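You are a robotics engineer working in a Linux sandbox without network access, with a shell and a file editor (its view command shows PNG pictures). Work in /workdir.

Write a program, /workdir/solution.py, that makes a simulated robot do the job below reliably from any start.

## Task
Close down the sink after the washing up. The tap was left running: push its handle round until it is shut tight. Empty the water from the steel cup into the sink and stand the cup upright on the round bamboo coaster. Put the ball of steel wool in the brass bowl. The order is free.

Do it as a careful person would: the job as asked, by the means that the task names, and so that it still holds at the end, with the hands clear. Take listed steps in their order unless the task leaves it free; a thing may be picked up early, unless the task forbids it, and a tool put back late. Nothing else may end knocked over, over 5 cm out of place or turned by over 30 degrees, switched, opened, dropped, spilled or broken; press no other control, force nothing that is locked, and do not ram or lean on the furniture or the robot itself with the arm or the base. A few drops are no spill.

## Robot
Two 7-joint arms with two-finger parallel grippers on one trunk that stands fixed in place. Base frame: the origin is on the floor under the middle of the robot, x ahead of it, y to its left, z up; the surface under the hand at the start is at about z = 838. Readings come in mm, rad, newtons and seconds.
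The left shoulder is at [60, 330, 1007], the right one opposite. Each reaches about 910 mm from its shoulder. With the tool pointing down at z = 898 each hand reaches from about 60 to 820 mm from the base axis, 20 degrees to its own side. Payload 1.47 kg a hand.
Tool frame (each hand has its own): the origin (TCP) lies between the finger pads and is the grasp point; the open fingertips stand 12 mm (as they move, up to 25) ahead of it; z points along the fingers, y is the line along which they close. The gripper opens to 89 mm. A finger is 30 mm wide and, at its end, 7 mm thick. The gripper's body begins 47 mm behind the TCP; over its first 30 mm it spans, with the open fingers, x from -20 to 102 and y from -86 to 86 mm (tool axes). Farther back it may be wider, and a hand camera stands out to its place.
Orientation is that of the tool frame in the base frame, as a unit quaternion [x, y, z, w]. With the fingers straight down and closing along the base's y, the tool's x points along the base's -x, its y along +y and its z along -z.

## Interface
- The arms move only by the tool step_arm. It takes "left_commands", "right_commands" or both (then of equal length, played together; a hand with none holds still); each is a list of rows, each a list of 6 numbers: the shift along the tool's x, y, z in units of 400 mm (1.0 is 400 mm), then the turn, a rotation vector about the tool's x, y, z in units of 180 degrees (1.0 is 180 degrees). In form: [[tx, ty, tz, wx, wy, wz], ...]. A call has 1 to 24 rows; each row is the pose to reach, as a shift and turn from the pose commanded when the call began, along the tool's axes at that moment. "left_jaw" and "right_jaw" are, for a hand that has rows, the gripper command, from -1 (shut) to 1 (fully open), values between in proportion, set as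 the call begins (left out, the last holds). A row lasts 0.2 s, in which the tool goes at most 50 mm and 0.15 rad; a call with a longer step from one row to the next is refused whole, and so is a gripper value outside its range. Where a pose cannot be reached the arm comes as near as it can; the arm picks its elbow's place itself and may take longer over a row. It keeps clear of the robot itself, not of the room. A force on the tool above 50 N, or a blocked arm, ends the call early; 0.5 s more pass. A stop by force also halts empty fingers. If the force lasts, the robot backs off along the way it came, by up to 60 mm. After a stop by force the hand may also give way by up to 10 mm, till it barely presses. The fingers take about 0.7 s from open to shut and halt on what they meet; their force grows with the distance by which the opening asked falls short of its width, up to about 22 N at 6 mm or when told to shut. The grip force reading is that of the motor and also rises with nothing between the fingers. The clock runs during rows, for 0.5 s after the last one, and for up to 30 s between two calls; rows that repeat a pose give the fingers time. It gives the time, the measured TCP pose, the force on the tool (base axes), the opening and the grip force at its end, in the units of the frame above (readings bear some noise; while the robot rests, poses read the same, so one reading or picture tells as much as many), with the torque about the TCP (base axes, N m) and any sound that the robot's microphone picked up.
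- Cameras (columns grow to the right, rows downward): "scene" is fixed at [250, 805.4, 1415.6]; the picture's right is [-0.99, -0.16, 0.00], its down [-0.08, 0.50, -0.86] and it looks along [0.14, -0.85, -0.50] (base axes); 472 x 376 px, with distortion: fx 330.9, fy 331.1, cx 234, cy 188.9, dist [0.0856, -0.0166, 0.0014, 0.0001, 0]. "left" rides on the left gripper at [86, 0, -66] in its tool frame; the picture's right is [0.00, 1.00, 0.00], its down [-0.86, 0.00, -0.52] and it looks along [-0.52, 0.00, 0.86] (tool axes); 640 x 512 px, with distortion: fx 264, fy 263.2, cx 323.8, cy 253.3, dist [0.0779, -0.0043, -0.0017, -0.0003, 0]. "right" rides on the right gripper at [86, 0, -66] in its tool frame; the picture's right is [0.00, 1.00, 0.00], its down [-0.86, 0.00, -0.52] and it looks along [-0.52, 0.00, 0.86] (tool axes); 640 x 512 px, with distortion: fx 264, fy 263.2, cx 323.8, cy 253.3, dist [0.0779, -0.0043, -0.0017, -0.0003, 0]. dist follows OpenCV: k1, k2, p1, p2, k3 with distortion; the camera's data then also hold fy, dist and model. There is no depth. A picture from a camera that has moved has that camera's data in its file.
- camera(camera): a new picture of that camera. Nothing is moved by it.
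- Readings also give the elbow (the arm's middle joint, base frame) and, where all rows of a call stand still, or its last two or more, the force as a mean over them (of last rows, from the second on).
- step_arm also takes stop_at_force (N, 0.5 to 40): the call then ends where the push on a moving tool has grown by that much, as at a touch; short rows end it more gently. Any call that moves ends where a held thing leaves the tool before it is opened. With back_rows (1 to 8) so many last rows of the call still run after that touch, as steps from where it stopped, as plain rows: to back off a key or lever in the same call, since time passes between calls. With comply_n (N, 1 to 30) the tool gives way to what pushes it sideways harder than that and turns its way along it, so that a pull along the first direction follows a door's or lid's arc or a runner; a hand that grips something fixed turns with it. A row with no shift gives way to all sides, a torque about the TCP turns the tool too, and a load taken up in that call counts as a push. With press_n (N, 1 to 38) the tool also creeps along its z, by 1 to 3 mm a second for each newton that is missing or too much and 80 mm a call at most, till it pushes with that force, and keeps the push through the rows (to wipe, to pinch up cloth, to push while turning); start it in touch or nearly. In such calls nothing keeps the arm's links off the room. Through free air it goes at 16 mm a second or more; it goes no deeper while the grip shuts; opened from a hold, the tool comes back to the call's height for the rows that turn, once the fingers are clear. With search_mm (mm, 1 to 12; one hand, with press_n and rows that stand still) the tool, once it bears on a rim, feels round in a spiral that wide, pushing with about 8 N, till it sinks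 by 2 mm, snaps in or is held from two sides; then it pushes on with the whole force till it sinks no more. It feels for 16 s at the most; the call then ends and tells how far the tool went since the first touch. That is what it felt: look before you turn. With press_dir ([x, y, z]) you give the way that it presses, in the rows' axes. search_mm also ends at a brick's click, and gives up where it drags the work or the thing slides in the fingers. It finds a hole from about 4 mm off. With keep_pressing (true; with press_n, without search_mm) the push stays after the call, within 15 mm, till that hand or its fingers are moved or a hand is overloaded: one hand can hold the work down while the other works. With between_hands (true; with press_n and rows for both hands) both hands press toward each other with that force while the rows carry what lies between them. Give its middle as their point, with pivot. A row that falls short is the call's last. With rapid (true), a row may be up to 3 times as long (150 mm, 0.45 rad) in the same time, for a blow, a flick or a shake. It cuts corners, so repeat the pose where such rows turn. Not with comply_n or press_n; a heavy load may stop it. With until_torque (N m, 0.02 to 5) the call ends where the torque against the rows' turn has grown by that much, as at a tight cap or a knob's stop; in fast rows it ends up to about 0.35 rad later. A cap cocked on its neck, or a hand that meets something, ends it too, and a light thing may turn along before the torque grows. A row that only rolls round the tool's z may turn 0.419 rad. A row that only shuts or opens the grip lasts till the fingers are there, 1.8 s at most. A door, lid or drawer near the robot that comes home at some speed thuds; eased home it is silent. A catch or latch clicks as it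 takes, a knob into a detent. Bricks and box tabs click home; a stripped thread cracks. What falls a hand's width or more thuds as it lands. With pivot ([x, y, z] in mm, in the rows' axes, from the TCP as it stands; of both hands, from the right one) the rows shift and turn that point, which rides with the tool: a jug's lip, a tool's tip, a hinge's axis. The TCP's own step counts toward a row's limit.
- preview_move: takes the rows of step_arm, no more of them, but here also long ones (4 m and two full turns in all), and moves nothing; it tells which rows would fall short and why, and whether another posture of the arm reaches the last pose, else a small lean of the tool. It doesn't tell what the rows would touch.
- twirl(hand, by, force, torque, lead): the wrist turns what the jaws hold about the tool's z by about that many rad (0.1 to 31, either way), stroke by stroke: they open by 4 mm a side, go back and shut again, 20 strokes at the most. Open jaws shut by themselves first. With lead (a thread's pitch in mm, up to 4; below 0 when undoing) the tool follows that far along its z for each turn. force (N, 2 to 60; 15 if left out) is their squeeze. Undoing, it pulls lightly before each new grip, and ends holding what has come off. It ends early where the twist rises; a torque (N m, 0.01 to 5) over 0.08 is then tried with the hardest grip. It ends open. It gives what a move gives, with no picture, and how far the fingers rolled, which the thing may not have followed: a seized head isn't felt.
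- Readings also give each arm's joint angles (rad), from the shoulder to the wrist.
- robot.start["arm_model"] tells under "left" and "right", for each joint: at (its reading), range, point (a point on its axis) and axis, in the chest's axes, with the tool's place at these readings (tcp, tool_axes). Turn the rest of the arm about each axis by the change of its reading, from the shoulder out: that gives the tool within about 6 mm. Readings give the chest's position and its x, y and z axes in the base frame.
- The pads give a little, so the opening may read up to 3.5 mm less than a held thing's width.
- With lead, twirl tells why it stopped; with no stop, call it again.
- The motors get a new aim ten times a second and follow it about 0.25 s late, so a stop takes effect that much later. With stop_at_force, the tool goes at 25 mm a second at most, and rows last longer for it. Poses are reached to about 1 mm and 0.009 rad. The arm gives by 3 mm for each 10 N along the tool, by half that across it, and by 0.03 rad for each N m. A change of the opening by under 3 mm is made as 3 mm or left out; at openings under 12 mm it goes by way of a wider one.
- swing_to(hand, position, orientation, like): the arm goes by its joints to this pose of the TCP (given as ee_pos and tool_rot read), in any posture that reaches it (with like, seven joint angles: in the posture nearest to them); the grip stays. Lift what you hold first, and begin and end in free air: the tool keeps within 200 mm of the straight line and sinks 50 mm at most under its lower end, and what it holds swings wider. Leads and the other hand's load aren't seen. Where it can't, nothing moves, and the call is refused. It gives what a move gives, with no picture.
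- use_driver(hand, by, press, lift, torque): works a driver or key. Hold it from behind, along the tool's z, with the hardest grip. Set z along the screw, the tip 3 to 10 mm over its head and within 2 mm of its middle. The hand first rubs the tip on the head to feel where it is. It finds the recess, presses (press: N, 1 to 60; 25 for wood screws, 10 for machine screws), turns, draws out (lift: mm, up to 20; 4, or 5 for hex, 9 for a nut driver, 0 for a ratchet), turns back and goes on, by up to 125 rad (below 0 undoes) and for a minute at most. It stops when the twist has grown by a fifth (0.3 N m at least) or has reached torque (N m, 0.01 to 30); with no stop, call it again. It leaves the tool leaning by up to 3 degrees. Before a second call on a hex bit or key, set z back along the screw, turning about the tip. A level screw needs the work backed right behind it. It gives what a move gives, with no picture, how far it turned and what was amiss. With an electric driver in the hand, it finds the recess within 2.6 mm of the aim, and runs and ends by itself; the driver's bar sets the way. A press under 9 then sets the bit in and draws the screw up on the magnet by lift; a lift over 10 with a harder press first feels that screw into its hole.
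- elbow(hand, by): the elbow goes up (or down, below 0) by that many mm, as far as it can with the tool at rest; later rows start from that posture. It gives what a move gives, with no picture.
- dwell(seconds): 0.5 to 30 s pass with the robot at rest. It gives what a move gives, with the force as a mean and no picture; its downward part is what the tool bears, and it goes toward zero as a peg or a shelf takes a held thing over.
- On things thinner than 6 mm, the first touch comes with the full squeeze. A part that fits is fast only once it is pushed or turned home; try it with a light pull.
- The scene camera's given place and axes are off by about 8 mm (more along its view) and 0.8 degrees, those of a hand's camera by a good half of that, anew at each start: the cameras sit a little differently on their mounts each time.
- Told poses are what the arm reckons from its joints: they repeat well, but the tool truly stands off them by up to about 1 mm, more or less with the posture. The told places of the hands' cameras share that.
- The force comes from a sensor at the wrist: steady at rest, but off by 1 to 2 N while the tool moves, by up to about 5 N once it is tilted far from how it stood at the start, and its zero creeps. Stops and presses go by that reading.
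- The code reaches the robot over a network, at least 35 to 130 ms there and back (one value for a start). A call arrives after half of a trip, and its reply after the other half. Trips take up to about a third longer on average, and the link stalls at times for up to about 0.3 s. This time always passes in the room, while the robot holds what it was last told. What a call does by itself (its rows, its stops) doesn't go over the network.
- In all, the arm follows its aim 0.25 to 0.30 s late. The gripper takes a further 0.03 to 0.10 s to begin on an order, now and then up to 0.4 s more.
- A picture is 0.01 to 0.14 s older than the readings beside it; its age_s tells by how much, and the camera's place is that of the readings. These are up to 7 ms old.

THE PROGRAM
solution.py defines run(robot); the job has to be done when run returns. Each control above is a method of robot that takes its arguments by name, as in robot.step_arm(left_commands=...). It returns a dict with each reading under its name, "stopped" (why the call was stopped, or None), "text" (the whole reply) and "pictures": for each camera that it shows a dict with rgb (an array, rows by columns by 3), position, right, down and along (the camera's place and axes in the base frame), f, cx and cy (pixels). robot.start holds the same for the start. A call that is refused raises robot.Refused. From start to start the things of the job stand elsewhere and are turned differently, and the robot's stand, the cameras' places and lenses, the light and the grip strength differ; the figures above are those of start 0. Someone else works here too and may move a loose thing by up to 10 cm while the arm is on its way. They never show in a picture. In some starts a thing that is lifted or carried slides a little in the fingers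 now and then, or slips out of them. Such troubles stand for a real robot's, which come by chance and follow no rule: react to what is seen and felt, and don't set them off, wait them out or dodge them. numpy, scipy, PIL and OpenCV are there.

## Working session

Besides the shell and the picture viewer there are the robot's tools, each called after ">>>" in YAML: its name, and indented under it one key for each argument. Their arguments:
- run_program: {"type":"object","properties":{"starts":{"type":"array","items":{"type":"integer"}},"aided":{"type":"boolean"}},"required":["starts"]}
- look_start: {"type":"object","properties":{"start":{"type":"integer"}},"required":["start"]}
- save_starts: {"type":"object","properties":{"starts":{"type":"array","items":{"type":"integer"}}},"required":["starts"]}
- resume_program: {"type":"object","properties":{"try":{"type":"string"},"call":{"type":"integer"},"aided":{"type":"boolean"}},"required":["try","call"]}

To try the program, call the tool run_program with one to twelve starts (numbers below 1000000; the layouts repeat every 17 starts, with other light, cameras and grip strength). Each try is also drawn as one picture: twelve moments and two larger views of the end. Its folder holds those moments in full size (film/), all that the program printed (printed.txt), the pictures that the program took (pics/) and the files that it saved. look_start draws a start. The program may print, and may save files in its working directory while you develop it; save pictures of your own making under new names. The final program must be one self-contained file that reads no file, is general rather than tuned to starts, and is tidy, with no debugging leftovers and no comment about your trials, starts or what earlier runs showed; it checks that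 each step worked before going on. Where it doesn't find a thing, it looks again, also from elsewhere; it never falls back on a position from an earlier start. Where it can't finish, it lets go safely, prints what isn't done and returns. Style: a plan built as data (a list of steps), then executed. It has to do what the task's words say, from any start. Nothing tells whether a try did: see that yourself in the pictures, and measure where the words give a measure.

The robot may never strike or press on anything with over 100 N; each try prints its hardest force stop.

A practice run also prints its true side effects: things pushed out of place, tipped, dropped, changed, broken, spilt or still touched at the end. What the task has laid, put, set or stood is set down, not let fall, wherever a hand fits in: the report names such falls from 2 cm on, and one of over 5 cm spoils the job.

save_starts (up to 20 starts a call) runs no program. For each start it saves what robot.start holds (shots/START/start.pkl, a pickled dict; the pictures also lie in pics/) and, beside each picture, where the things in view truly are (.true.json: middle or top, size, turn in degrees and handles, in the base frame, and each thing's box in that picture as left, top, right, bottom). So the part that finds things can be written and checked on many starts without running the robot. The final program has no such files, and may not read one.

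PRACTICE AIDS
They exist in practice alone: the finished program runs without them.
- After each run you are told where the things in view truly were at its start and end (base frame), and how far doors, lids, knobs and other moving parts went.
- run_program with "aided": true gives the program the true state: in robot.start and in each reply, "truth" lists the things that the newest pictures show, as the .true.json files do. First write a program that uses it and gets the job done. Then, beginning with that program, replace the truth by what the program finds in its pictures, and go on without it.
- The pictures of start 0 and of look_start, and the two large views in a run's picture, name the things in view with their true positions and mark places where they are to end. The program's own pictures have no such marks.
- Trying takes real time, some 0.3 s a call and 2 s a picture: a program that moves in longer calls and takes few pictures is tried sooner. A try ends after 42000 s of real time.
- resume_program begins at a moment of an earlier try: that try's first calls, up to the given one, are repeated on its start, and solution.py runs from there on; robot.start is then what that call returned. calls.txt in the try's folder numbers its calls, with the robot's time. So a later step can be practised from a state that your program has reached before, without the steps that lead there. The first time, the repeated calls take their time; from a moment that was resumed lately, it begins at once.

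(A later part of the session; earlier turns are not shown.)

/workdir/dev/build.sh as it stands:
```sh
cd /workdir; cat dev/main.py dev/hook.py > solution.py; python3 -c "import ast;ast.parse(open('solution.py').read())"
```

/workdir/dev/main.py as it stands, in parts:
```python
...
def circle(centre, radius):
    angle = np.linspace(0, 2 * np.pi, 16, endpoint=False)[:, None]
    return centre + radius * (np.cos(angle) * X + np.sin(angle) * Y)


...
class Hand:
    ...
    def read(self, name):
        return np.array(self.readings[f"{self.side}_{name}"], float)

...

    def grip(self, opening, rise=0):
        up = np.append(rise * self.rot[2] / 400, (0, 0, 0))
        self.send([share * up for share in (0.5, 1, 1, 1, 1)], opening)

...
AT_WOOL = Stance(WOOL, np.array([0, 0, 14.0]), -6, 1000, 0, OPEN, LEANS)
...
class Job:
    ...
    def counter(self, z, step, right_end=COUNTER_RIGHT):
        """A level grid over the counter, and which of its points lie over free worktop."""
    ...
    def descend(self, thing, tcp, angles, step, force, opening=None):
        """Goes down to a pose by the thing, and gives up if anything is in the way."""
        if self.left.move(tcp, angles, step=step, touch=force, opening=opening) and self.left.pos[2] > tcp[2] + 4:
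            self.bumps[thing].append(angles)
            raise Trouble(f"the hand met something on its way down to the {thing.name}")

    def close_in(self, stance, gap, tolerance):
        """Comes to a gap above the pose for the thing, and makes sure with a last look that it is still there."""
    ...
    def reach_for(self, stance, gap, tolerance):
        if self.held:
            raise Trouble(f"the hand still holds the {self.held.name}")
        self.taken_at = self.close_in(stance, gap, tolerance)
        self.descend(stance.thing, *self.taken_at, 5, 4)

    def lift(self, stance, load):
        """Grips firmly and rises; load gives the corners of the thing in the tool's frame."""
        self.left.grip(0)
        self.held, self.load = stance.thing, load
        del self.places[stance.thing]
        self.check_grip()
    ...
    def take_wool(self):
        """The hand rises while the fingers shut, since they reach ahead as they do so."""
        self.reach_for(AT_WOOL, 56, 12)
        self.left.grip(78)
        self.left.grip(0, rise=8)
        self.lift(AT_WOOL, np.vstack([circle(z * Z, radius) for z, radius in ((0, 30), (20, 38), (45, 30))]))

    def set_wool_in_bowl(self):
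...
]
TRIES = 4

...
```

>>> run_program:
  starts: [39,43,49]
  aided: true

```text
start 39: the program ran to its end; ended at 642 s after 425 calls; force stops 1, the hardest at 50 N; side effects: none; picture: runs/022_start39/film.png
truly, at the start (base frame, mm): kitchen tap middle [745.0, -212.0, 1033.0], turned to 55.0 degrees (shut 0.0, open 90.0); steel cup middle [466.0, 146.0, 891.0], turned -9.0 degrees; steel sink middle [560.0, -205.0, 755.0], turned -90.0 degrees; bamboo coaster middle [454.0, 302.0, 841.0], turned -3.0 degrees; steel scourer middle [626.0, 61.0, 855.0], turned 7.0 degrees; bell metal bowl middle [609.0, 217.0, 861.0], turned -150.0 degrees; kitchen light switch middle [141.0, -694.0, 1262.0], turned to 22.0 degrees (shut 0.0, open 22.0); yard light switch middle [109.0, -694.0, 1264.0], turned to 0.0 degrees (shut 0.0, open 22.0); exhaust fan switch middle [77.0, -694.0, 1264.0], turned to 0.0 degrees (shut 0.0, open 22.0); wash shed light switch middle [45.0, -694.0, 1262.0], turned to 22.0 degrees (shut 0.0, open 22.0); kitchen left window bolt middle [771.0, 82.0, 1128.0], slid to 32.0 (shut 0.0, open 32.0); kitchen right window bolt middle [771.0, -21.0, 1128.0], slid to 32.0 (shut 0.0, open 32.0)
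truly, at the end (base frame, mm): kitchen tap middle [745.0, -212.0, 1033.0], turned to 55.0 degrees (shut 0.0, open 90.0); steel cup middle [466.0, 146.0, 891.0], turned -9.0 degrees; steel sink middle [560.0, -205.0, 755.0], turned -90.0 degrees; bamboo coaster middle [454.0, 302.0, 841.0], turned -3.0 degrees; steel scourer middle [626.0, 57.0, 855.0], turned 15.0 degrees; bell metal bowl middle [609.0, 217.0, 861.0], turned -150.0 degrees; sponge middle [738.0, 155.0, 938.0]; dish soap dispenser middle [738.0, 155.0, 882.0], turned -90.0 degrees; kitchen left window bolt middle [771.0, 82.0, 1128.0], slid to 32.0 (shut 0.0, open 32.0); kitchen right window bolt middle [771.0, -21.0, 1128.0], slid to 32.0 (shut 0.0, open 32.0); kitchen light switch middle [141.0, -694.0, 1262.0], turned to 22.0 degrees (shut 0.0, open 22.0); yard light switch middle [109.0, -694.0, 1264.0], turned to 0.0 degrees (shut 0.0, open 22.0); exhaust fan switch middle [77.0, -694.0, 1264.0], turned to 0.0 degrees (shut 0.0, open 22.0); white mug middle [627.0, 420.0, 887.0], turned 80.0 degrees; white mug middle [724.0, 408.0, 887.0], turned -50.0 degrees
truly, parts that move: kitchen tap turns from 0 (shut) to 90 (open) degrees: 55 at the start, 55 to 55 on the way, 55 at the end; kitchen light switch turns from 0 (shut) to 22 (open) degrees: 22 at the start, 22 to 22 on the way, 22 at the end; yard light switch turns from 0 (shut) to 22 (open) degrees: 0 at the start, 0 to 0 on the way, 0 at the end; exhaust fan switch turns from 0 (shut) to 22 (open) degrees: 0 at the start, 0 to 0 on the way, 0 at the end; wash shed light switch turns from 0 (shut) to 22 (open) degrees: 22 at the start, 22 to 22 on the way, 22 at the end; kitchen left window bolt slides from 0 (shut) to 32 (open) mm: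 32 at the start, 32 to 32 on the way, 32 at the end; kitchen right window bolt slides from 0 (shut) to 32 (open) mm: 32 at the start, 32 to 32 on the way, 32 at the end
direct-6 14 20: 44/7 up40 d-19 | 10: 48/6 up41 d-19 | 10: 50/6 up42 d-19 | 10: 46/6 up40 d-18  BAD: ['30: 57/2F50 up43']
rise-6 14 10: 48/-1 up42 d-19 | 10: 54/-0 up44 d-22 | 10: 51/-1 up42 d-21 | 30: 49/-0 up42 d-17  BAD: []
late-6 14 30: 44/-0 up41 d-17 | 20: 44/-0 up42 d-19 | 20: 43/-1 up40 d-18 | 30: 48/-0 up42 d-19  BAD: []

start 43: the program ran to its end; ended at 669 s after 425 calls; force stops 0; side effects: none; picture: runs/022_start43/film.png
truly, at the start (base frame, mm): kitchen tap middle [745.0, -162.0, 1033.0], turned to 55.0 degrees (shut 0.0, open 90.0); steel cup middle [475.0, 311.0, 891.0], turned -178.0 degrees; steel sink middle [560.0, -155.0, 755.0], turned -90.0 degrees; bamboo coaster middle [357.0, 315.0, 841.0], turned 7.0 degrees; steel scourer middle [573.0, 117.0, 855.0], turned 147.0 degrees; bell metal bowl middle [602.0, 292.0, 861.0], turned -168.0 degrees; kitchen light switch middle [141.0, -644.0, 1262.0], turned to 22.0 degrees (shut 0.0, open 22.0); yard light switch middle [109.0, -644.0, 1264.0], turned to 0.0 degrees (shut 0.0, open 22.0); exhaust fan switch middle [77.0, -644.0, 1264.0], turned to 0.0 degrees (shut 0.0, open 22.0); wash shed light switch middle [45.0, -644.0, 1262.0], turned to 22.0 degrees (shut 0.0, open 22.0)
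truly, at the end (base frame, mm): kitchen tap middle [745.0, -162.0, 1033.0], turned to 55.0 degrees (shut 0.0, open 90.0); steel cup middle [475.0, 311.0, 891.0], turned -178.0 degrees; steel sink middle [560.0, -155.0, 755.0], turned -90.0 degrees; bamboo coaster middle [357.0, 315.0, 841.0], turned 7.0 degrees; steel scourer middle [570.0, 117.0, 855.0], turned 148.0 degrees; bell metal bowl middle [602.0, 292.0, 861.0], turned -168.0 degrees; sponge middle [738.0, 206.0, 938.0]; kitchen light switch middle [141.0, -644.0, 1262.0], turned to 22.0 degrees (shut 0.0, open 22.0); dish soap dispenser middle [738.0, 205.0, 882.0], turned -90.0 degrees; yard light switch middle [109.0, -644.0, 1264.0], turned to 0.0 degrees (shut 0.0, open 22.0); kitchen left window bolt middle [771.0, 132.0, 1128.0], slid to 32.0 (shut 0.0, open 32.0); exhaust fan switch middle [77.0, -644.0, 1264.0], turned to 0.0 degrees (shut 0.0, open 22.0); kitchen right window bolt middle [771.0, 29.0, 1128.0], slid to 32.0 (shut 0.0, open 32.0); wash shed light switch middle [45.0, -644.0, 1262.0], turned to 22.0 degrees (shut 0.0, open 22.0); white mug middle [627.0, 470.0, 887.0], turned 80.0 degrees; white mug middle [724.0, 458.0, 887.0], turned -50.0 degrees
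truly, parts that move: kitchen tap turns from 0 (shut) to 90 (open) degrees: 55 at the start, 55 to 55 on the way, 55 at the end; kitchen light switch turns from 0 (shut) to 22 (open) degrees: 22 at the start, 22 to 22 on the way, 22 at the end; yard light switch turns from 0 (shut) to 22 (open) degrees: 0 at the start, 0 to 0 on the way, 0 at the end; exhaust fan switch turns from 0 (shut) to 22 (open) degrees: 0 at the start, 0 to 0 on the way, 0 at the end; wash shed light switch turns from 0 (shut) to 22 (open) degrees: 22 at the start, 22 to 22 on the way, 22 at the end; kitchen left window bolt slides from 0 (shut) to 32 (open) mm: 32 at the start, 32 to 32 on the way, 32 at the end; kitchen right window bolt slides from 0 (shut) to 32 (open) mm: 32 at the start, 32 to 32 on the way, 32 at the end
direct-6 14 0: 46/9 up42 d-20 | 20: 51/13 up41 d-18 | 10: 46/11 up41 d-20 | 20: 44/8 up41 d-19  BAD: []
rise-6 14 -10: 51/-0 up43 d-20 | 30: 48/0 up41 d-19 | 0: 49/-0 up42 d-21 | -10: 52/-0 up42 d-20  BAD: []
late-6 14 -10: 47/-0 up42 d-20 | 20: 45/0 up41 d-19 | 0: 45/-0 up42 d-20 | 10: 44/-0 up41 d-21  BAD: []

start 49: the program ran to its end; ended at 668 s after 427 calls; force stops 3, the hardest at 50 N; side effects: none; picture: runs/022_start49/film.png
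truly, at the start (base frame, mm): kitchen tap middle [745.0, -212.0, 1033.0], turned to 55.0 degrees (shut 0.0, open 90.0); steel cup middle [389.0, 99.0, 891.0], turned -166.0 degrees; steel sink middle [560.0, -205.0, 755.0], turned -90.0 degrees; bamboo coaster middle [417.0, 430.0, 841.0], turned -91.0 degrees; steel scourer middle [583.0, 61.0, 855.0], turned 82.0 degrees; bell metal bowl middle [509.0, 245.0, 861.0], turned -171.0 degrees; kitchen light switch middle [141.0, -694.0, 1262.0], turned to 22.0 degrees (shut 0.0, open 22.0); yard light switch middle [109.0, -694.0, 1264.0], turned to 0.0 degrees (shut 0.0, open 22.0); exhaust fan switch middle [77.0, -694.0, 1264.0], turned to 0.0 degrees (shut 0.0, open 22.0); wash shed light switch middle [45.0, -694.0, 1262.0], turned to 22.0 degrees (shut 0.0, open 22.0); kitchen left window bolt middle [771.0, 82.0, 1128.0], slid to 32.0 (shut 0.0, open 32.0)
truly, at the end (base frame, mm): kitchen tap middle [745.0, -212.0, 1033.0], turned to 55.0 degrees (shut 0.0, open 90.0); steel cup middle [389.0, 99.0, 891.0], turned -166.0 degrees; steel sink middle [560.0, -205.0, 755.0], turned -90.0 degrees; bamboo coaster middle [417.0, 430.0, 841.0], turned -91.0 degrees; steel scourer middle [583.0, 63.0, 855.0], turned 96.0 degrees; bell metal bowl middle [509.0, 245.0, 861.0], turned -171.0 degrees; sponge middle [738.0, 155.0, 938.0]; dish soap dispenser middle [738.0, 155.0, 882.0], turned -90.0 degrees; kitchen left window bolt middle [771.0, 82.0, 1128.0], slid to 32.0 (shut 0.0, open 32.0); kitchen right window bolt middle [771.0, -21.0, 1128.0], slid to 32.0 (shut 0.0, open 32.0); white mug middle [627.0, 420.0, 887.0], turned 80.0 degrees; white mug middle [724.0, 408.0, 887.0], turned -50.0 degrees
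truly, parts that move: kitchen tap turns from 0 (shut) to 90 (open) degrees: 55 at the start, 55 to 55 on the way, 55 at the end; kitchen light switch turns from 0 (shut) to 22 (open) degrees: 22 at the start, 22 to 22 on the way, 22 at the end; yard light switch turns from 0 (shut) to 22 (open) degrees: 0 at the start, 0 to 0 on the way, 0 at the end; exhaust fan switch turns from 0 (shut) to 22 (open) degrees: 0 at the start, 0 to 0 on the way, 0 at the end; wash shed light switch turns from 0 (shut) to 22 (open) degrees: 22 at the start, 22 to 22 on the way, 22 at the end; kitchen left window bolt slides from 0 (shut) to 32 (open) mm: 32 at the start, 32 to 32 on the way, 32 at the end; kitchen right window bolt slides from 0 (shut) to 32 (open) mm: 32 at the start, 32 to 32 on the way, 32 at the end
  stop at set F50 [577.  57. 874.] [63. 20.  0.]
  stop at set F50 [579.  59. 876.] [75. 10.  0.]
direct-6 14 0: 42/8 up41 d-20 | 0: 46/8 up41 d-21 | 20: 48/4 up41 d-17 | 0: 43/8 up41 d-20  BAD: ['30: 49/3F50 up42']
rise-6 14 -10: 49/0 up42 d-20 | -10: 50/-0 up42 d-21 | 0: 47/-0 up42 d-21 | 20: 48/-0 up42 d-19  BAD: []
late-6 14 10: 45/-0 up42 d-19 | -10: 46/0 up42 d-20 | 0: 46/-0 up41 d-20 | 0: 46/0 up42 d-20  BAD: []
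```

```bash
cd /workdir && python3 - <<'EOF'
p='dev/main.py'; s=open(p).read()
def rep(a,b):
    global s
    assert s.count(a)==1,(s.count(a),a)
    s=s.replace(a,b)
rep('''        self.taken_at = self.close_in(stance, gap, tolerance)
        self.descend(stance.thing, *self.taken_at, 5, 4)

    def lift(self, stance, load):
        """Grips firmly and rises; load gives the corners of the thing in the tool's frame."""
        self.left.grip(0)
        self.held, self.load = stance.thing, load
''','''        self.descend(stance.thing, *self.close_in(stance, gap, tolerance), 5, 4)

    def lift(self, stance, load, rise=0):
        """Grips firmly and takes the thing up; load gives its corners in the tool's frame."""
        self.left.grip(0, rise)
        self.held, self.load, self.taken_at = stance.thing, load, (self.left.pos, self.left.aim)
''')
rep('''        self.left.grip(0, rise=8)
        self.lift(AT_WOOL, np.vstack([circle(z * Z, radius) for z, radius in ((0, 30), (20, 38), (45, 30))]))
''','''        self.lift(AT_WOOL, np.vstack([circle(z * Z, radius) for z, radius in ((0, 30), (20, 38), (45, 30))]), rise=8)
''')
rep('''"""The hand rises while the fingers shut, since they reach ahead as they do so."""''',
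    '''"""The fingers reach ahead as they shut, so the hand rises meanwhile, lest it press the wool on the counter."""''')
rep('''    def grip(self, opening, rise=0):
''','''    def grip(self, opening, rise=0):
        """Moves the fingers to this opening, while the hand stands still or rises."""
''')
rep('TRIES = 4','TRIES = 6')
open(p,'w').write(s)
EOF
awk 'length>120{print FILENAME": "FNR}' dev/main.py; sh dev/build.sh
```

```text
(no output)
```

>>> run_program:
  starts: [50,51,52,53,54,55,56,57]

```text
start 50: the program ran to its end; ended at 176 s after 95 calls; force stops 0; side effects: none; picture: runs/023_start50/film.png
truly, at the start (base frame, mm): kitchen tap middle [745.0, -212.0, 1033.0], turned to 55.0 degrees (shut 0.0, open 90.0); steel cup middle [475.0, 110.0, 891.0], turned 4.0 degrees; steel sink middle [560.0, -205.0, 755.0], turned -90.0 degrees; bamboo coaster middle [339.0, 276.0, 841.0], turned 75.0 degrees; steel scourer middle [612.0, 133.0, 855.0], turned 96.0 degrees; bell metal bowl middle [525.0, 268.0, 861.0], turned 90.0 degrees; exhaust fan switch middle [77.0, -694.0, 1264.0], turned to 0.0 degrees (shut 0.0, open 22.0); wash shed light switch middle [45.0, -694.0, 1262.0], turned to 22.0 degrees (shut 0.0, open 22.0); kitchen left window bolt middle [771.0, 82.0, 1128.0], slid to 32.0 (shut 0.0, open 32.0)
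truly, at the end (base frame, mm): kitchen tap middle [742.0, -205.0, 1033.0], turned to -0.0 degrees (shut 0.0, open 90.0); steel cup middle [341.0, 277.0, 897.0], turned 24.0 degrees; steel sink middle [560.0, -205.0, 755.0], turned -90.0 degrees; bamboo coaster middle [339.0, 276.0, 841.0], turned 75.0 degrees; steel scourer middle [524.0, 266.0, 865.0], turned 120.0 degrees; bell metal bowl middle [524.0, 268.0, 861.0], turned 90.0 degrees; kitchen light switch middle [141.0, -694.0, 1262.0], turned to 22.0 degrees (shut 0.0, open 22.0); yard light switch middle [109.0, -694.0, 1264.0], turned to 0.0 degrees (shut 0.0, open 22.0); exhaust fan switch middle [77.0, -694.0, 1264.0], turned to 0.0 degrees (shut 0.0, open 22.0); white mug middle [627.0, 420.0, 887.0], turned 80.0 degrees; wash shed light switch middle [45.0, -694.0, 1262.0], turned to 22.0 degrees (shut 0.0, open 22.0); sponge middle [738.0, 156.0, 938.0]; kitchen left window bolt middle [771.0, 82.0, 1128.0], slid to 32.0 (shut 0.0, open 32.0); dish soap dispenser middle [738.0, 155.0, 882.0], turned -90.0 degrees; white mug middle [724.0, 408.0, 887.0], turned -50.0 degrees; kitchen right window bolt middle [771.0, -21.0, 1128.0], slid to 32.0 (shut 0.0, open 32.0)
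truly, parts that move: kitchen tap turns from 0 (shut) to 90 (open) degrees: 55 at the start, -0 to 55 on the way, -0 at the end; exhaust fan switch turns from 0 (shut) to 22 (open) degrees: 0 at the start, 0 to 0 on the way, 0 at the end; wash shed light switch turns from 0 (shut) to 22 (open) degrees: 22 at the start, 22 to 22 on the way, 22 at the end; kitchen left window bolt slides from 0 (shut) to 32 (open) mm: 32 at the start, 32 to 32 on the way, 32 at the end; kitchen right window bolt slides from 0 (shut) to 32 (open) mm: 32 at the start, 32 to 32 on the way, 32 at the end; kitchen right window turns from 0 (shut) to 85 (open) degrees: 0 at the start, 0 to 0 on the way, 0 at the end; kitchen light switch turns from 0 (shut) to 22 (open) degrees: 22 at the start, 22 to 22 on the way, 22 at the end; yard light switch turns from 0 (shut) to 22 (open) degrees: 0 at the start, 0 to 0 on the way, 0 at the end
All done.

start 51: the program ran to its end; ended at 179 s after 97 calls; force stops 0; side effects: none; picture: runs/023_start51/film.png
truly, at the start (base frame, mm): kitchen tap middle [695.0, -212.0, 1033.0], turned to 55.0 degrees (shut 0.0, open 90.0); steel cup middle [398.0, 192.0, 891.0], turned -139.0 degrees; steel sink middle [510.0, -205.0, 755.0], turned -90.0 degrees; bamboo coaster middle [389.0, 350.0, 841.0], turned -94.0 degrees; steel scourer middle [562.0, 90.0, 855.0], turned 81.0 degrees; bell metal bowl middle [551.0, 258.0, 861.0], turned -132.0 degrees; kitchen left window bolt middle [721.0, 82.0, 1128.0], slid to 32.0 (shut 0.0, open 32.0)
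truly, at the end (base frame, mm): kitchen tap middle [692.0, -205.0, 1033.0], turned to -0.0 degrees (shut 0.0, open 90.0); steel cup middle [389.0, 347.0, 897.0], turned -123.0 degrees; steel sink middle [510.0, -205.0, 755.0], turned -90.0 degrees; bamboo coaster middle [389.0, 350.0, 841.0], turned -93.0 degrees; steel scourer middle [552.0, 258.0, 865.0], turned 155.0 degrees; bell metal bowl middle [551.0, 258.0, 861.0], turned -132.0 degrees; kitchen light switch middle [91.0, -694.0, 1262.0], turned to 22.0 degrees (shut 0.0, open 22.0); yard light switch middle [59.0, -694.0, 1264.0], turned to 0.0 degrees (shut 0.0, open 22.0); white mug middle [577.0, 420.0, 887.0], turned 80.0 degrees; sponge middle [688.0, 156.0, 938.0]; kitchen left window bolt middle [721.0, 82.0, 1128.0], slid to 32.0 (shut 0.0, open 32.0); dish soap dispenser middle [688.0, 155.0, 882.0], turned -90.0 degrees; white mug middle [674.0, 408.0, 887.0], turned -50.0 degrees; white mug middle [570.0, 541.0, 887.0], turned 90.0 degrees; kitchen right window bolt middle [721.0, -21.0, 1128.0], slid to 32.0 (shut 0.0, open 32.0); wooden spatula middle [651.0, 540.0, 954.0], turned 91.0 degrees
truly, parts that move: kitchen tap turns from 0 (shut) to 90 (open) degrees: 55 at the start, -0 to 55 on the way, -0 at the end; kitchen left window bolt slides from 0 (shut) to 32 (open) mm: 32 at the start, 32 to 32 on the way, 32 at the end; kitchen right window bolt slides from 0 (shut) to 32 (open) mm: 32 at the start, 32 to 32 on the way, 32 at the end; kitchen right window turns from 0 (shut) to 85 (open) degrees: 0 at the start, 0 to 0 on the way, 0 at the end; kitchen light switch turns from 0 (shut) to 22 (open) degrees: 22 at the start, 22 to 22 on the way, 22 at the end; yard light switch turns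 from 0 (shut) to 22 (open) degrees: 0 at the start, 0 to 0 on the way, 0 at the end
All done.

start 52: the program ran to its end; ended at 169 s after 90 calls; force stops 0; side effects: none; picture: runs/023_start52/film.png
truly, at the start (base frame, mm): kitchen tap middle [695.0, -212.0, 1033.0], turned to 55.0 degrees (shut 0.0, open 90.0); steel cup middle [330.0, 100.0, 891.0], turned 173.0 degrees; steel sink middle [510.0, -205.0, 755.0], turned -90.0 degrees; bamboo coaster middle [363.0, 465.0, 841.0], turned 21.0 degrees; steel scourer middle [566.0, 117.0, 855.0], turned -76.0 degrees; bell metal bowl middle [450.0, 242.0, 861.0], turned -145.0 degrees; kitchen left window bolt middle [721.0, 82.0, 1128.0], slid to 32.0 (shut 0.0, open 32.0); kitchen right window bolt middle [721.0, -21.0, 1128.0], slid to 32.0 (shut 0.0, open 32.0); sponge middle [688.0, 155.0, 938.0]
truly, at the end (base frame, mm): steel cup middle [364.0, 465.0, 896.0], turned -150.0 degrees; steel sink middle [510.0, -205.0, 755.0], turned -90.0 degrees; bamboo coaster middle [363.0, 465.0, 841.0], turned 21.0 degrees; steel scourer middle [450.0, 244.0, 865.0], turned -80.0 degrees; bell metal bowl middle [450.0, 243.0, 861.0], turned -145.0 degrees; white mug middle [577.0, 420.0, 887.0], turned 80.0 degrees; sponge middle [688.0, 155.0, 938.0]; kitchen left window bolt middle [721.0, 82.0, 1128.0], slid to 32.0 (shut 0.0, open 32.0); dish soap dispenser middle [688.0, 155.0, 882.0], turned -90.0 degrees; white mug middle [674.0, 408.0, 887.0], turned -50.0 degrees; white mug middle [570.0, 541.0, 887.0], turned 90.0 degrees; kitchen right window bolt middle [721.0, -21.0, 1128.0], slid to 32.0 (shut 0.0, open 32.0); wooden spatula middle [651.0, 540.0, 954.0], turned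 91.0 degrees
truly, parts that move: kitchen tap turns from 0 (shut) to 90 (open) degrees: 55 at the start, -0 to 55 on the way, 0 at the end; kitchen left window bolt slides from 0 (shut) to 32 (open) mm: 32 at the start, 32 to 32 on the way, 32 at the end; kitchen right window bolt slides from 0 (shut) to 32 (open) mm: 32 at the start, 32 to 32 on the way, 32 at the end; kitchen right window turns from 0 (shut) to 85 (open) degrees: 0 at the start, 0 to 0 on the way, 0 at the end
All done.

start 53: the program ran to its end; ended at 202 s after 107 calls; force stops 0; side effects: none; picture: runs/023_start53/film.png
truly, at the start (base frame, mm): kitchen tap middle [695.0, -262.0, 1033.0], turned to 55.0 degrees (shut 0.0, open 90.0); steel cup middle [342.0, 127.0, 891.0], turned 149.0 degrees; steel sink middle [510.0, -255.0, 755.0], turned -90.0 degrees; bamboo coaster middle [277.0, 334.0, 841.0], turned 4.0 degrees; steel scourer middle [518.0, 33.0, 855.0], turned 77.0 degrees; bell metal bowl middle [386.0, 310.0, 861.0], turned -70.0 degrees; kitchen light switch middle [91.0, -744.0, 1262.0], turned to 22.0 degrees (shut 0.0, open 22.0); yard light switch middle [59.0, -744.0, 1264.0], turned to 0.0 degrees (shut 0.0, open 22.0); exhaust fan switch middle [27.0, -744.0, 1264.0], turned to 0.0 degrees (shut 0.0, open 22.0); kitchen left window bolt middle [721.0, 32.0, 1128.0], slid to 32.0 (shut 0.0, open 32.0); kitchen right window bolt middle [721.0, -71.0, 1128.0], slid to 32.0 (shut 0.0, open 32.0)
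truly, at the end (base frame, mm): kitchen tap middle [692.0, -255.0, 1033.0], turned to -0.0 degrees (shut 0.0, open 90.0); steel cup middle [278.0, 331.0, 897.0], turned 167.0 degrees; steel sink middle [510.0, -255.0, 755.0], turned -90.0 degrees; bamboo coaster middle [277.0, 334.0, 841.0], turned 4.0 degrees; steel scourer middle [383.0, 312.0, 865.0], turned 170.0 degrees; bell metal bowl middle [386.0, 310.0, 861.0], turned -70.0 degrees; kitchen light switch middle [91.0, -744.0, 1262.0], turned to 22.0 degrees (shut 0.0, open 22.0); yard light switch middle [59.0, -744.0, 1264.0], turned to 0.0 degrees (shut 0.0, open 22.0); white mug middle [577.0, 370.0, 887.0], turned 80.0 degrees; sponge middle [688.0, 106.0, 938.0]; exhaust fan switch middle [27.0, -744.0, 1264.0], turned to 0.0 degrees (shut 0.0, open 22.0); kitchen left window bolt middle [721.0, 32.0, 1128.0], slid to 32.0 (shut 0.0, open 32.0); wash shed light switch middle [-5.0, -744.0, 1262.0], turned to 22.0 degrees (shut 0.0, open 22.0); dish soap dispenser middle [688.0, 105.0, 882.0], turned -90.0 degrees; white mug middle [674.0, 358.0, 887.0], turned -50.0 degrees; white mug middle [570.0, 491.0, 887.0], turned 90.0 degrees
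truly, parts that move: kitchen tap turns from 0 (shut) to 90 (open) degrees: 55 at the start, -0 to 55 on the way, -0 at the end; kitchen light switch turns from 0 (shut) to 22 (open) degrees: 22 at the start, 22 to 22 on the way, 22 at the end; yard light switch turns from 0 (shut) to 22 (open) degrees: 0 at the start, 0 to 0 on the way, 0 at the end; exhaust fan switch turns from 0 (shut) to 22 (open) degrees: 0 at the start, 0 to 0 on the way, 0 at the end; kitchen left window bolt slides from 0 (shut) to 32 (open) mm: 32 at the start, 32 to 32 on the way, 32 at the end; kitchen right window bolt slides from 0 (shut) to 32 (open) mm: 32 at the start, 32 to 32 on the way, 32 at the end; kitchen right window turns from 0 (shut) to 85 (open) degrees: 0 at the start, 0 to 0 on the way, 0 at the end; wash shed light switch turns from 0 (shut) to 22 (open) degrees: 22 at the start, 22 to 22 on the way, 22 at the end
Trouble: the left hand did not get to its goal (stopped in row 6 (left hand): the held thing left the tool; the commanded pose is now the measured one).
All done.

start 54: the program ran to its end; ended at 166 s after 88 calls; force stops 0; side effects: none; picture: runs/023_start54/film.png
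truly, at the start (base frame, mm): kitchen tap middle [795.0, -262.0, 1033.0], turned to 55.0 degrees (shut 0.0, open 90.0); steel cup middle [457.0, 83.0, 891.0], turned -42.0 degrees; steel sink middle [610.0, -255.0, 755.0], turned -90.0 degrees; bamboo coaster middle [385.0, 244.0, 841.0], turned -126.0 degrees; steel scourer middle [657.0, 24.0, 855.0], turned -86.0 degrees; bell metal bowl middle [490.0, 389.0, 861.0], turned 7.0 degrees
truly, at the end (base frame, mm): steel cup middle [387.0, 242.0, 897.0], turned -25.0 degrees; steel sink middle [610.0, -255.0, 755.0], turned -90.0 degrees; bamboo coaster middle [385.0, 244.0, 841.0], turned -126.0 degrees; steel scourer middle [487.0, 387.0, 865.0], turned -21.0 degrees; bell metal bowl middle [490.0, 389.0, 861.0], turned 7.0 degrees; white mug middle [677.0, 370.0, 887.0], turned 80.0 degrees; sponge middle [788.0, 105.0, 938.0]; kitchen left window bolt middle [821.0, 32.0, 1128.0], slid to 32.0 (shut 0.0, open 32.0); dish soap dispenser middle [788.0, 105.0, 882.0], turned -90.0 degrees; white mug middle [774.0, 358.0, 887.0], turned -50.0 degrees; white mug middle [670.0, 490.0, 887.0], turned 90.0 degrees; kitchen right window bolt middle [821.0, -71.0, 1128.0], slid to 32.0 (shut 0.0, open 32.0)
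truly, parts that move: kitchen tap turns from 0 (shut) to 90 (open) degrees: 55 at the start, -0 to 55 on the way, -0 at the end; kitchen left window bolt slides from 0 (shut) to 32 (open) mm: 32 at the start, 32 to 32 on the way, 32 at the end; kitchen right window bolt slides from 0 (shut) to 32 (open) mm: 32 at the start, 32 to 32 on the way, 32 at the end; kitchen right window turns from 0 (shut) to 85 (open) degrees: 0 at the start, 0 to 0 on the way, 0 at the end
All done.

start 55: the program ran to its end; ended at 166 s after 88 calls; force stops 0; side effects: none; picture: runs/023_start55/film.png
truly, at the start (base frame, mm): kitchen tap middle [745.0, -212.0, 1033.0], turned to 55.0 degrees (shut 0.0, open 90.0); steel cup middle [380.0, 122.0, 891.0], turned 105.0 degrees; steel sink middle [560.0, -205.0, 755.0], turned -90.0 degrees; bamboo coaster middle [526.0, 241.0, 841.0], turned 25.0 degrees; steel scourer middle [621.0, 104.0, 855.0], turned -77.0 degrees; bell metal bowl middle [462.0, 390.0, 861.0], turned 66.0 degrees; kitchen light switch middle [141.0, -694.0, 1262.0], turned to 22.0 degrees (shut 0.0, open 22.0); yard light switch middle [109.0, -694.0, 1264.0], turned to 0.0 degrees (shut 0.0, open 22.0); kitchen left window bolt middle [771.0, 82.0, 1128.0], slid to 32.0 (shut 0.0, open 32.0); kitchen right window bolt middle [771.0, -21.0, 1128.0], slid to 32.0 (shut 0.0, open 32.0)
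truly, at the end (base frame, mm): kitchen tap middle [742.0, -205.0, 1033.0], turned to 0.0 degrees (shut 0.0, open 90.0); steel cup middle [529.0, 238.0, 897.0], turned 133.0 degrees; steel sink middle [560.0, -205.0, 755.0], turned -90.0 degrees; bamboo coaster middle [526.0, 241.0, 841.0], turned 25.0 degrees; steel scourer middle [460.0, 387.0, 865.0], turned -74.0 degrees; bell metal bowl middle [462.0, 390.0, 861.0], turned 66.0 degrees; kitchen light switch middle [141.0, -694.0, 1262.0], turned to 22.0 degrees (shut 0.0, open 22.0); yard light switch middle [109.0, -694.0, 1264.0], turned to 0.0 degrees (shut 0.0, open 22.0); exhaust fan switch middle [77.0, -694.0, 1264.0], turned to 0.0 degrees (shut 0.0, open 22.0); white mug middle [627.0, 420.0, 887.0], turned 80.0 degrees; wash shed light switch middle [45.0, -694.0, 1262.0], turned to 22.0 degrees (shut 0.0, open 22.0); sponge middle [738.0, 156.0, 938.0]; kitchen left window bolt middle [771.0, 82.0, 1128.0], slid to 32.0 (shut 0.0, open 32.0); dish soap dispenser middle [738.0, 155.0, 882.0], turned -90.0 degrees; white mug middle [724.0, 408.0, 887.0], turned -50.0 degrees; white mug middle [620.0, 541.0, 887.0], turned 90.0 degrees
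truly, parts that move: kitchen tap turns from 0 (shut) to 90 (open) degrees: 55 at the start, -0 to 55 on the way, 0 at the end; kitchen light switch turns from 0 (shut) to 22 (open) degrees: 22 at the start, 22 to 22 on the way, 22 at the end; yard light switch turns from 0 (shut) to 22 (open) degrees: 0 at the start, 0 to 0 on the way, 0 at the end; kitchen left window bolt slides from 0 (shut) to 32 (open) mm: 32 at the start, 32 to 32 on the way, 32 at the end; kitchen right window bolt slides from 0 (shut) to 32 (open) mm: 32 at the start, 32 to 32 on the way, 32 at the end; kitchen right window turns from 0 (shut) to 85 (open) degrees: 0 at the start, 0 to 0 on the way, 0 at the end; exhaust fan switch turns from 0 (shut) to 22 (open) degrees: 0 at the start, 0 to 0 on the way, 0 at the end; wash shed light switch turns from 0 (shut) to 22 (open) degrees: 22 at the start, 22 to 22 on the way, 22 at the end
All done.

start 56: the program ran to its end; ended at 163 s after 89 calls; force stops 0; side effects: none; picture: runs/023_start56/film.png
truly, at the start (base frame, mm): kitchen tap middle [745.0, -212.0, 1033.0], turned to 55.0 degrees (shut 0.0, open 90.0); steel cup middle [466.0, 146.0, 891.0], turned -9.0 degrees; steel sink middle [560.0, -205.0, 755.0], turned -90.0 degrees; bamboo coaster middle [454.0, 302.0, 841.0], turned -3.0 degrees; steel scourer middle [626.0, 61.0, 855.0], turned 7.0 degrees; bell metal bowl middle [609.0, 217.0, 861.0], turned -150.0 degrees; kitchen left window bolt middle [771.0, 82.0, 1128.0], slid to 32.0 (shut 0.0, open 32.0); kitchen right window bolt middle [771.0, -21.0, 1128.0], slid to 32.0 (shut 0.0, open 32.0)
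truly, at the end (base frame, mm): steel cup middle [455.0, 301.0, 897.0], turned 5.0 degrees; steel sink middle [560.0, -205.0, 755.0], turned -90.0 degrees; bamboo coaster middle [454.0, 302.0, 841.0], turned -3.0 degrees; steel scourer middle [609.0, 218.0, 865.0], turned 12.0 degrees; bell metal bowl middle [609.0, 217.0, 861.0], turned -150.0 degrees; white mug middle [627.0, 420.0, 887.0], turned 80.0 degrees; sponge middle [738.0, 155.0, 938.0]; kitchen left window bolt middle [771.0, 82.0, 1128.0], slid to 32.0 (shut 0.0, open 32.0); dish soap dispenser middle [738.0, 155.0, 882.0], turned -90.0 degrees; white mug middle [724.0, 408.0, 887.0], turned -50.0 degrees; white mug middle [620.0, 540.0, 887.0], turned 90.0 degrees; kitchen right window bolt middle [771.0, -21.0, 1128.0], slid to 32.0 (shut 0.0, open 32.0); wooden spatula middle [701.0, 540.0, 954.0], turned 91.0 degrees
truly, parts that move: kitchen tap turns from 0 (shut) to 90 (open) degrees: 55 at the start, -0 to 55 on the way, -0 at the end; kitchen left window bolt slides from 0 (shut) to 32 (open) mm: 32 at the start, 32 to 32 on the way, 32 at the end; kitchen right window bolt slides from 0 (shut) to 32 (open) mm: 32 at the start, 32 to 32 on the way, 32 at the end; kitchen right window turns from 0 (shut) to 85 (open) degrees: 0 at the start, 0 to 0 on the way, 0 at the end
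All done.

start 57: the program ran to its end; ended at 163 s after 88 calls; force stops 0; side effects: none; picture: runs/023_start57/film.png
truly, at the start (base frame, mm): kitchen tap middle [745.0, -212.0, 1033.0], turned to 55.0 degrees (shut 0.0, open 90.0); steel cup middle [366.0, 127.0, 891.0], turned -57.0 degrees; steel sink middle [560.0, -205.0, 755.0], turned -90.0 degrees; bamboo coaster middle [391.0, 458.0, 841.0], turned -22.0 degrees; steel scourer middle [499.0, 92.0, 855.0], turned 66.0 degrees; bell metal bowl middle [545.0, 232.0, 861.0], turned -88.0 degrees; kitchen light switch middle [141.0, -694.0, 1262.0], turned to 22.0 degrees (shut 0.0, open 22.0); yard light switch middle [109.0, -694.0, 1264.0], turned to 0.0 degrees (shut 0.0, open 22.0); exhaust fan switch middle [77.0, -694.0, 1264.0], turned to 0.0 degrees (shut 0.0, open 22.0); wash shed light switch middle [45.0, -694.0, 1262.0], turned to 22.0 degrees (shut 0.0, open 22.0); kitchen left window bolt middle [771.0, 82.0, 1128.0], slid to 32.0 (shut 0.0, open 32.0); kitchen right window bolt middle [771.0, -21.0, 1128.0], slid to 32.0 (shut 0.0, open 32.0)
truly, at the end (base frame, mm): kitchen tap middle [742.0, -205.0, 1033.0], turned to 0.0 degrees (shut 0.0, open 90.0); steel cup middle [393.0, 457.0, 897.0], turned -26.0 degrees; steel sink middle [560.0, -205.0, 755.0], turned -90.0 degrees; bamboo coaster middle [391.0, 458.0, 841.0], turned -22.0 degrees; steel scourer middle [544.0, 234.0, 865.0], turned 60.0 degrees; bell metal bowl middle [545.0, 231.0, 861.0], turned -89.0 degrees; kitchen light switch middle [141.0, -694.0, 1262.0], turned to 22.0 degrees (shut 0.0, open 22.0); yard light switch middle [109.0, -694.0, 1264.0], turned to 0.0 degrees (shut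 0.0, open 22.0); exhaust fan switch middle [77.0, -694.0, 1264.0], turned to 0.0 degrees (shut 0.0, open 22.0); white mug middle [627.0, 420.0, 887.0], turned 80.0 degrees; wash shed light switch middle [45.0, -694.0, 1262.0], turned to 22.0 degrees (shut 0.0, open 22.0); sponge middle [738.0, 156.0, 938.0]; kitchen left window bolt middle [771.0, 82.0, 1128.0], slid to 32.0 (shut 0.0, open 32.0); dish soap dispenser middle [738.0, 155.0, 882.0], turned -90.0 degrees; white mug middle [724.0, 408.0, 887.0], turned -50.0 degrees; white mug middle [620.0, 541.0, 887.0], turned 90.0 degrees
truly, parts that move: kitchen tap turns from 0 (shut) to 90 (open) degrees: 55 at the start, -0 to 55 on the way, 0 at the end; kitchen light switch turns from 0 (shut) to 22 (open) degrees: 22 at the start, 22 to 22 on the way, 22 at the end; yard light switch turns from 0 (shut) to 22 (open) degrees: 0 at the start, 0 to 0 on the way, 0 at the end; exhaust fan switch turns from 0 (shut) to 22 (open) degrees: 0 at the start, 0 to 0 on the way, 0 at the end; wash shed light switch turns from 0 (shut) to 22 (open) degrees: 22 at the start, 22 to 22 on the way, 22 at the end; kitchen left window bolt slides from 0 (shut) to 32 (open) mm: 32 at the start, 32 to 32 on the way, 32 at the end; kitchen right window bolt slides from 0 (shut) to 32 (open) mm: 32 at the start, 32 to 32 on the way, 32 at the end; kitchen right window turns from 0 (shut) to 85 (open) degrees: 0 at the start, 0 to 0 on the way, 0 at the end
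All done.
```

```bash
cd /workdir && cut -c1-150 runs/023_start53/log.txt | awk '/angles steel wool/{f=1} f' | grep -E "^[0-9]|match steel wool 1 0\.[5-9]" | head -34; for r in 50 51; do echo == $r;  cut -c1-110 runs/023_start$r/log.txt | awk '/weigh/{f=1} f' | grep -E "weigh|match .* 0\.[6-9]|jaw"|head -40; done
```

```text
112.7 l 10 [519.8  34.5 999.4] [22.3 -0.1 -0.2] w 88.3 F [ 0.   0.  -0.7]    
     match steel wool 1 0.93 [518.5  33.  862. ] 
114.9 l 3 [518.5  33.8 999.1] [22.3 -0.1 -0.1] w 88.3 F [0.2 0.1 0.1]    
118.6 l 10 [518.   31.9 925.8] [22.4  0.2  0.4] w 88.3 F [-0.2  0.1 -0.7] jaw 89.0 6  
     match steel wool 1 0.90 [520.   34.5 862. ] 
122.3 l 14 [518.6  32.8 870.3] [21.8  0.3 -0.2] w 88.3 F [-0.1  0.3 -0.2]  4  
124.2 l 5 [518.7  32.8 870.5] [21.8  0.3 -0.2] w 77.5 F [-0.1  0.3 -0.3] jaw 78   
125.8 l 5 [518.3  33.1 878.3] [21.8  0.3 -0.2] w 54.5 F [-0.2  0.  -0.8] jaw 0   
128.8 l 9 [519.3  33.4 980.3] [22.3 -0.1 -0.1] w 42.7 F [ 0.   0.3 -0.9]    
130.8 l 20 [477.7 116.  989.9] [48.9  2.6  0.1] w 0.0 F [ 0.2 -0.1 -0.1]   stopped in row 6 (left hand): the held t ['heard: thud', 'stopped in row 6 
132.7 l 5 [477.6 116.  990.1] [48.8  2.6  0.2] w 24.7 F [ 0.1  0.2 -0.3] jaw 25.0   
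134.2 l 4 [ 477.7  116.4 1029.7] [48.8  2.6  0.2] w 24.7 F [-0.2  0.1 -0.7]    
136.7 l 5 [ 477.7  116.4 1029.5] [48.8  2.6  0.2] w 88.3 F [-0.3  0.1 -0.8] jaw 89.0   
140.2 l 12 [ 364.4  342.8 1011.3] [122.1  10.1  -0.2] w 88.3 F [ 0.5 -0.1 -0.3]    
145.1 l 14 [ 399.5  262.1 1120. ] [ 43.9 -17.6  -0.1] w 88.3 F [-0.6  0.  -0.7]    
     match steel wool 1 0.92 [490.   94.5 862. ] 
147.8 l 8 [ 489.2   93.7 1000.4] [46.1 -0.4 -0. ] w 88.3 F [-0.1  0.2  0. ]    
     match steel wool 1 0.89 [491.5  94.5 862. ] 
150.0 l 3 [ 490.9   94.8 1000.2] [46.4  0.3  0.1] w 88.3 F [-0.1  0.  -0.6]    
153.7 l 10 [491.9  94.5 926. ] [46.4  0.  -0.4] w 88.3 F [ 0.   0.3 -0.2] jaw 89.0 6  
     match steel wool 1 0.84 [491.5  96.  862. ] 
157.4 l 14 [490.9  93.9 869.7] [46.3 -0.1  0.3] w 88.3 F [ 0.3  0.  -0.4]  4  
159.2 l 5 [491.   94.  869.7] [46.4 -0.1  0.3] w 77.5 F [ 0.3  0.1 -0.5] jaw 78   
161.1 l 5 [491.7  94.  877.9] [46.3 -0.   0.4] w 54.5 F [ 0.2  0.4 -0.5] jaw 0   
163.5 l 9 [491.1  94.6 980.8] [46.2 -0.2  0.1] w 42.5 F [ 0.3  0.1 -0.3]    
167.6 l 16 [ 364.3  343.  1029.2] [121.5   9.9  -0. ] w 42.0 F [ 0.5  0.1 -1. ]    
169.7 l 4 [ 387.   308.2 1030. ] [121.5  10.1  -0. ] w 42.0 F [ 0.4  0.5 -0.8]    
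174.2 l 12 [385.8 308.2 938.5] [121.5  10.2  -0.1] w 42.0 F [ 0.5  0.1 -1. ]  6  
177.7 l 13 [386.2 307.9 908.4] [121.5  10.1  -0. ] w 42.0 F [ 0.4  0.1 -1. ]  1.5  
180.6 l 13 [386.5 308.8 883.9] [121.5  10.1  -0. ] w 42.0 F [ 0.   0.4 -0.8]  1.5 stopped in row 12 (left hand): the force 
182.1 l 4 [386.1 308.9 898.2] [121.5  10.1  -0. ] w 42.0 F [ 0.1  0.2 -1.1]    
183.9 l 5 [386.  308.8 898.2] [122.   10.1   0. ] w 58.3 F [-0.2  0.1 -0.8] jaw 58   
185.5 l 4 [386.5 309.  911.7] [121.5  10.1  -0. ] w 58.1 F [ 0.1  0.2 -0.9]    
187.3 l 5 [386.5 309.  911.6] [121.   10.1  -0.1] w 75.1 F [ 0.5 -0.1 -0.4] jaw 75   
== 50
   weigh 2.0
   weigh 1.0
     match brass bowl 1 0.87 [523.5 266.5 884. ] 
     match steel wool 1 0.77 [616.5 131.5 862. ] 
106.3 l 5 [362.4 244.6 931.9] [34.4  0.3 -0. ] w 29.7 F [-0.1 -0.1  0. ] jaw 30   
109.4 l 3 [ 364.   244.6 1029.5] [34.6 -0.1 -0. ] w 88.9 F [-0.1 -0.3 -0.1] jaw 89.0   
     match steel cup 1 0.73 [340.5 275.5 951. ] 
     match brass bowl 1 0.88 [525. 265. 884.] 
     match steel wool 1 0.89 [612. 136. 862.] 
118.5 l 10 [610.  135.8 925.9] [ 5.5 10.   0.1] w 88.9 F [ 0.1 -0.2  0. ] jaw 89.0 6  
     match steel wool 1 0.89 [585.  88. 862.] 
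     match brass bowl 1 0.85 [525.  266.5 884. ] 
     match steel wool 1 0.92 [583.5  88.  862. ] 
     match brass bowl 1 0.79 [525.  263.5 884. ] 
     match steel wool 1 0.92 [585.   89.5 862. ] 
130.2 l 10 [584.8  89.1 925.3] [10.1 -0.1 -0. ] w 88.9 F [-0.2 -0.3 -0.2] jaw 89.0 6  
     match steel wool 1 0.91 [585.   89.5 862. ] 
135.8 l 5 [585.4  89.7 870.3] [10.6  0.   0. ] w 78.0 F [-0.4 -0.1 -0.2] jaw 78   
137.4 l 5 [585.   89.7 878.3] [10.6 -0.1 -0. ] w 47.9 F [-0.1 -0.3 -0.3] jaw 0   
     match brass bowl 1 0.94 [525.  266.5 884. ] 
     match brass bowl 1 0.95 [523.5 265.  884. ] 
159.2 l 5 [523.2 265.4 899. ] [37.  10.2  0.3] w 58.8 F [0.3 0.2 0.7] jaw 58   
162.5 l 5 [522.6 264.2 911.4] [36.4 10.2  0.3] w 75.2 F [-0.1 -0.1  0. ] jaw 75   
165.9 l 4 [ 522.9  265.4 1029.6] [37.   9.6  0.6] w 88.9 F [ 0.  -0.2 -0.2] jaw 89.0   
     match brass bowl 1 0.90 [522. 265. 884.] 
     match steel wool 1 0.72 [526.5 268.  872. ] 
     match steel cup 3 0.78 [342. 277. 951.] 
     match brass bowl 3 0.86 [523.5 266.5 884. ] 
     match steel wool 3 0.69 [526.5 268.  872. ] 
== 51
   weigh 1.6
   weigh 1.1
     match bamboo coaster 1 0.99 [388.5 350.5 844. ] 
     match brass bowl 1 0.80 [552.  257.5 884. ] 
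     match steel wool 1 0.74 [556.5  98.5 862. ] 
108.2 l 5 [406.6 312.  931.4] [28.6 -0.1 -0. ] w 30.0 F [-0.5 -0.3  0.1] jaw 30   
111.3 l 3 [ 406.8  311.9 1029.8] [28.7 -0.1  0.1] w 88.7 F [ 0.2 -0.2  0.1] jaw 89.0   
     match steel cup 1 0.71 [388.5 346.  951. ] 
     match brass bowl 1 0.67 [555.  260.5 884. ] 
     match steel wool 1 0.85 [562.5  92.5 862. ] 
120.2 l 10 [561.   91.4 925.6] [30.   9.9  0. ] w 88.7 F [ 0.1 -0.1  0.1] jaw 89.0 6  
     match steel wool 1 0.75 [597.  158.5 862. ] 
     match brass bowl 1 0.68 [555.  260.5 884. ] 
     match steel wool 1 0.82 [594.  155.5 862. ] 
     match brass bowl 1 0.86 [552.  260.5 884. ] 
     match steel wool 1 0.87 [591. 154. 862.] 
131.9 l 11 [588.5 153.6 925.4] [17.2 10.2 -0.2] w 88.7 F [ 0.1 -0.2  0.1] jaw 89.0 6  
     match steel wool 1 0.82 [592.5 154.  862. ] 
137.4 l 5 [588.7 153.  870.4] [16.7  9.9 -0.1] w 77.5 F [-0.2 -0.5  0. ] jaw 78   
139.0 l 5 [588.7 153.  878.6] [16.6  9.9  0.3] w 49.6 F [ 0.1 -0.4  0. ] jaw 0   
     match steel cup 1 0.71 [390. 346. 951.] 
     match brass bowl 1 0.96 [552. 259. 884.] 
     match brass bowl 1 0.97 [553.5 259.  884. ] 
163.2 l 5 [551.5 258.  897.9] [86.9 -0.2 -0.2] w 57.6 F [ 0.  -0.3  0.5] jaw 58   
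166.5 l 5 [551.7 258.2 912. ] [87.  -0.2 -0.1] w 74.9 F [ 0.3 -0.3  0.3] jaw 75   
169.8 l 4 [ 552.1  258.5 1030. ] [87.  -0.5 -0.5] w 88.7 F [ 0.3 -0.1  0.7] jaw 89.0   
     match brass bowl 1 0.77 [552.  257.5 884. ] 
     match steel wool 1 0.73 [552.  260.5 872. ] 
     match steel cup 3 0.73 [388.5 346.  951. ] 
     match brass bowl 3 0.74 [553.5 259.  884. ] 
     match steel wool 3 0.79 [555. 259. 872.] 
```

View /workdir/runs/023_start53/film.png

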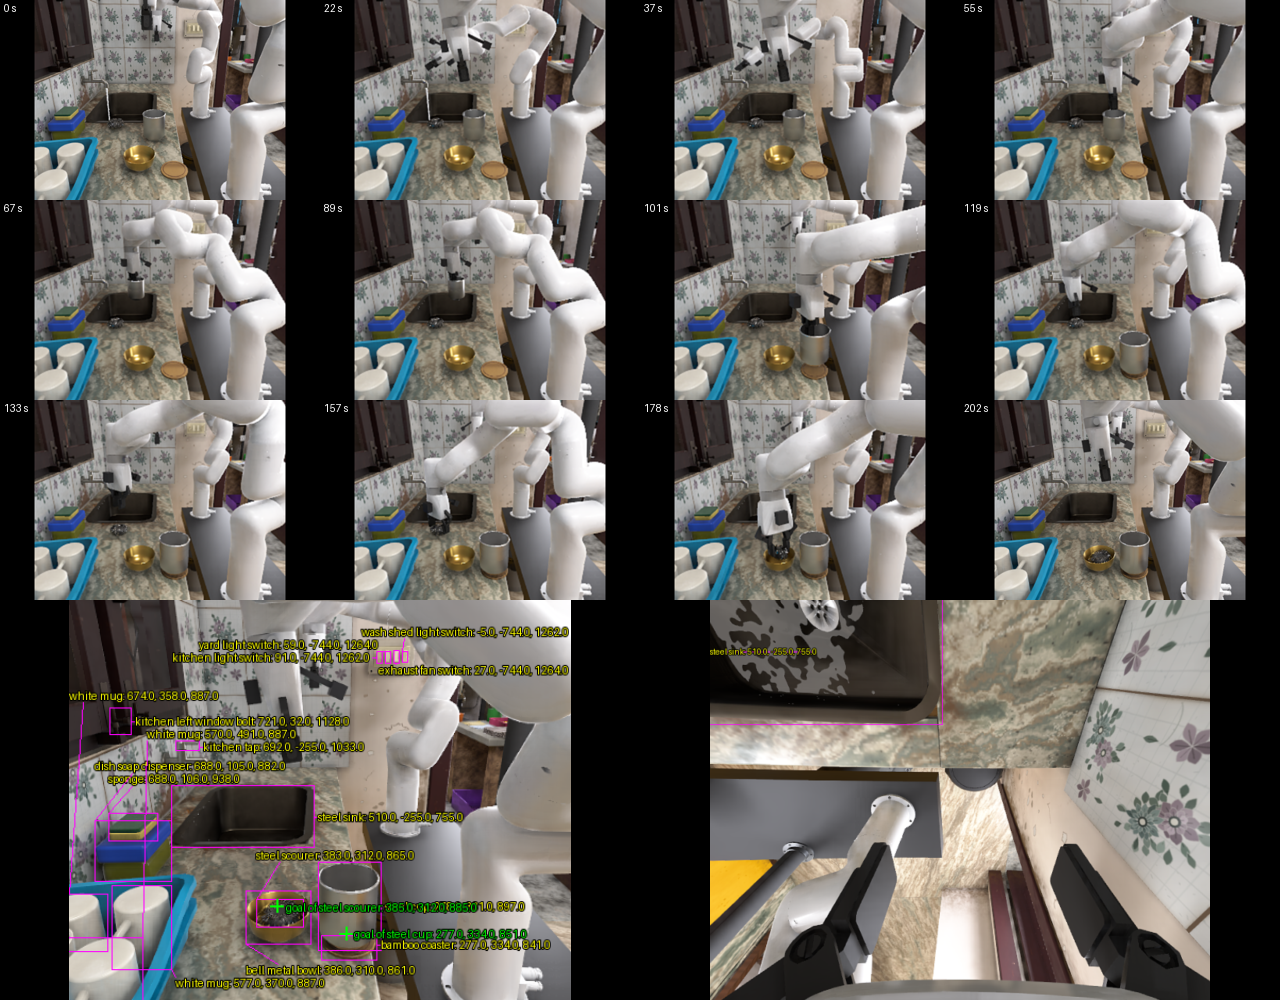

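```bash
cd /workdir && cp dev/main.py solution.py && cp dev/main.py dev/main_024.py && python3 -c "import ast;ast.parse(open('solution.py').read())" && grep -n -E "open\(|pickle|truth|print\(" solution.py; md5sum solution.py
```

```text
924:            print(f"Trouble: {trouble}.")
953:    print("Not done: " + "; ".join(left_over) + "." if left_over else "All done.")
17bbee1b0cb6a8f20c4c0147397cbfd8  solution.py
```

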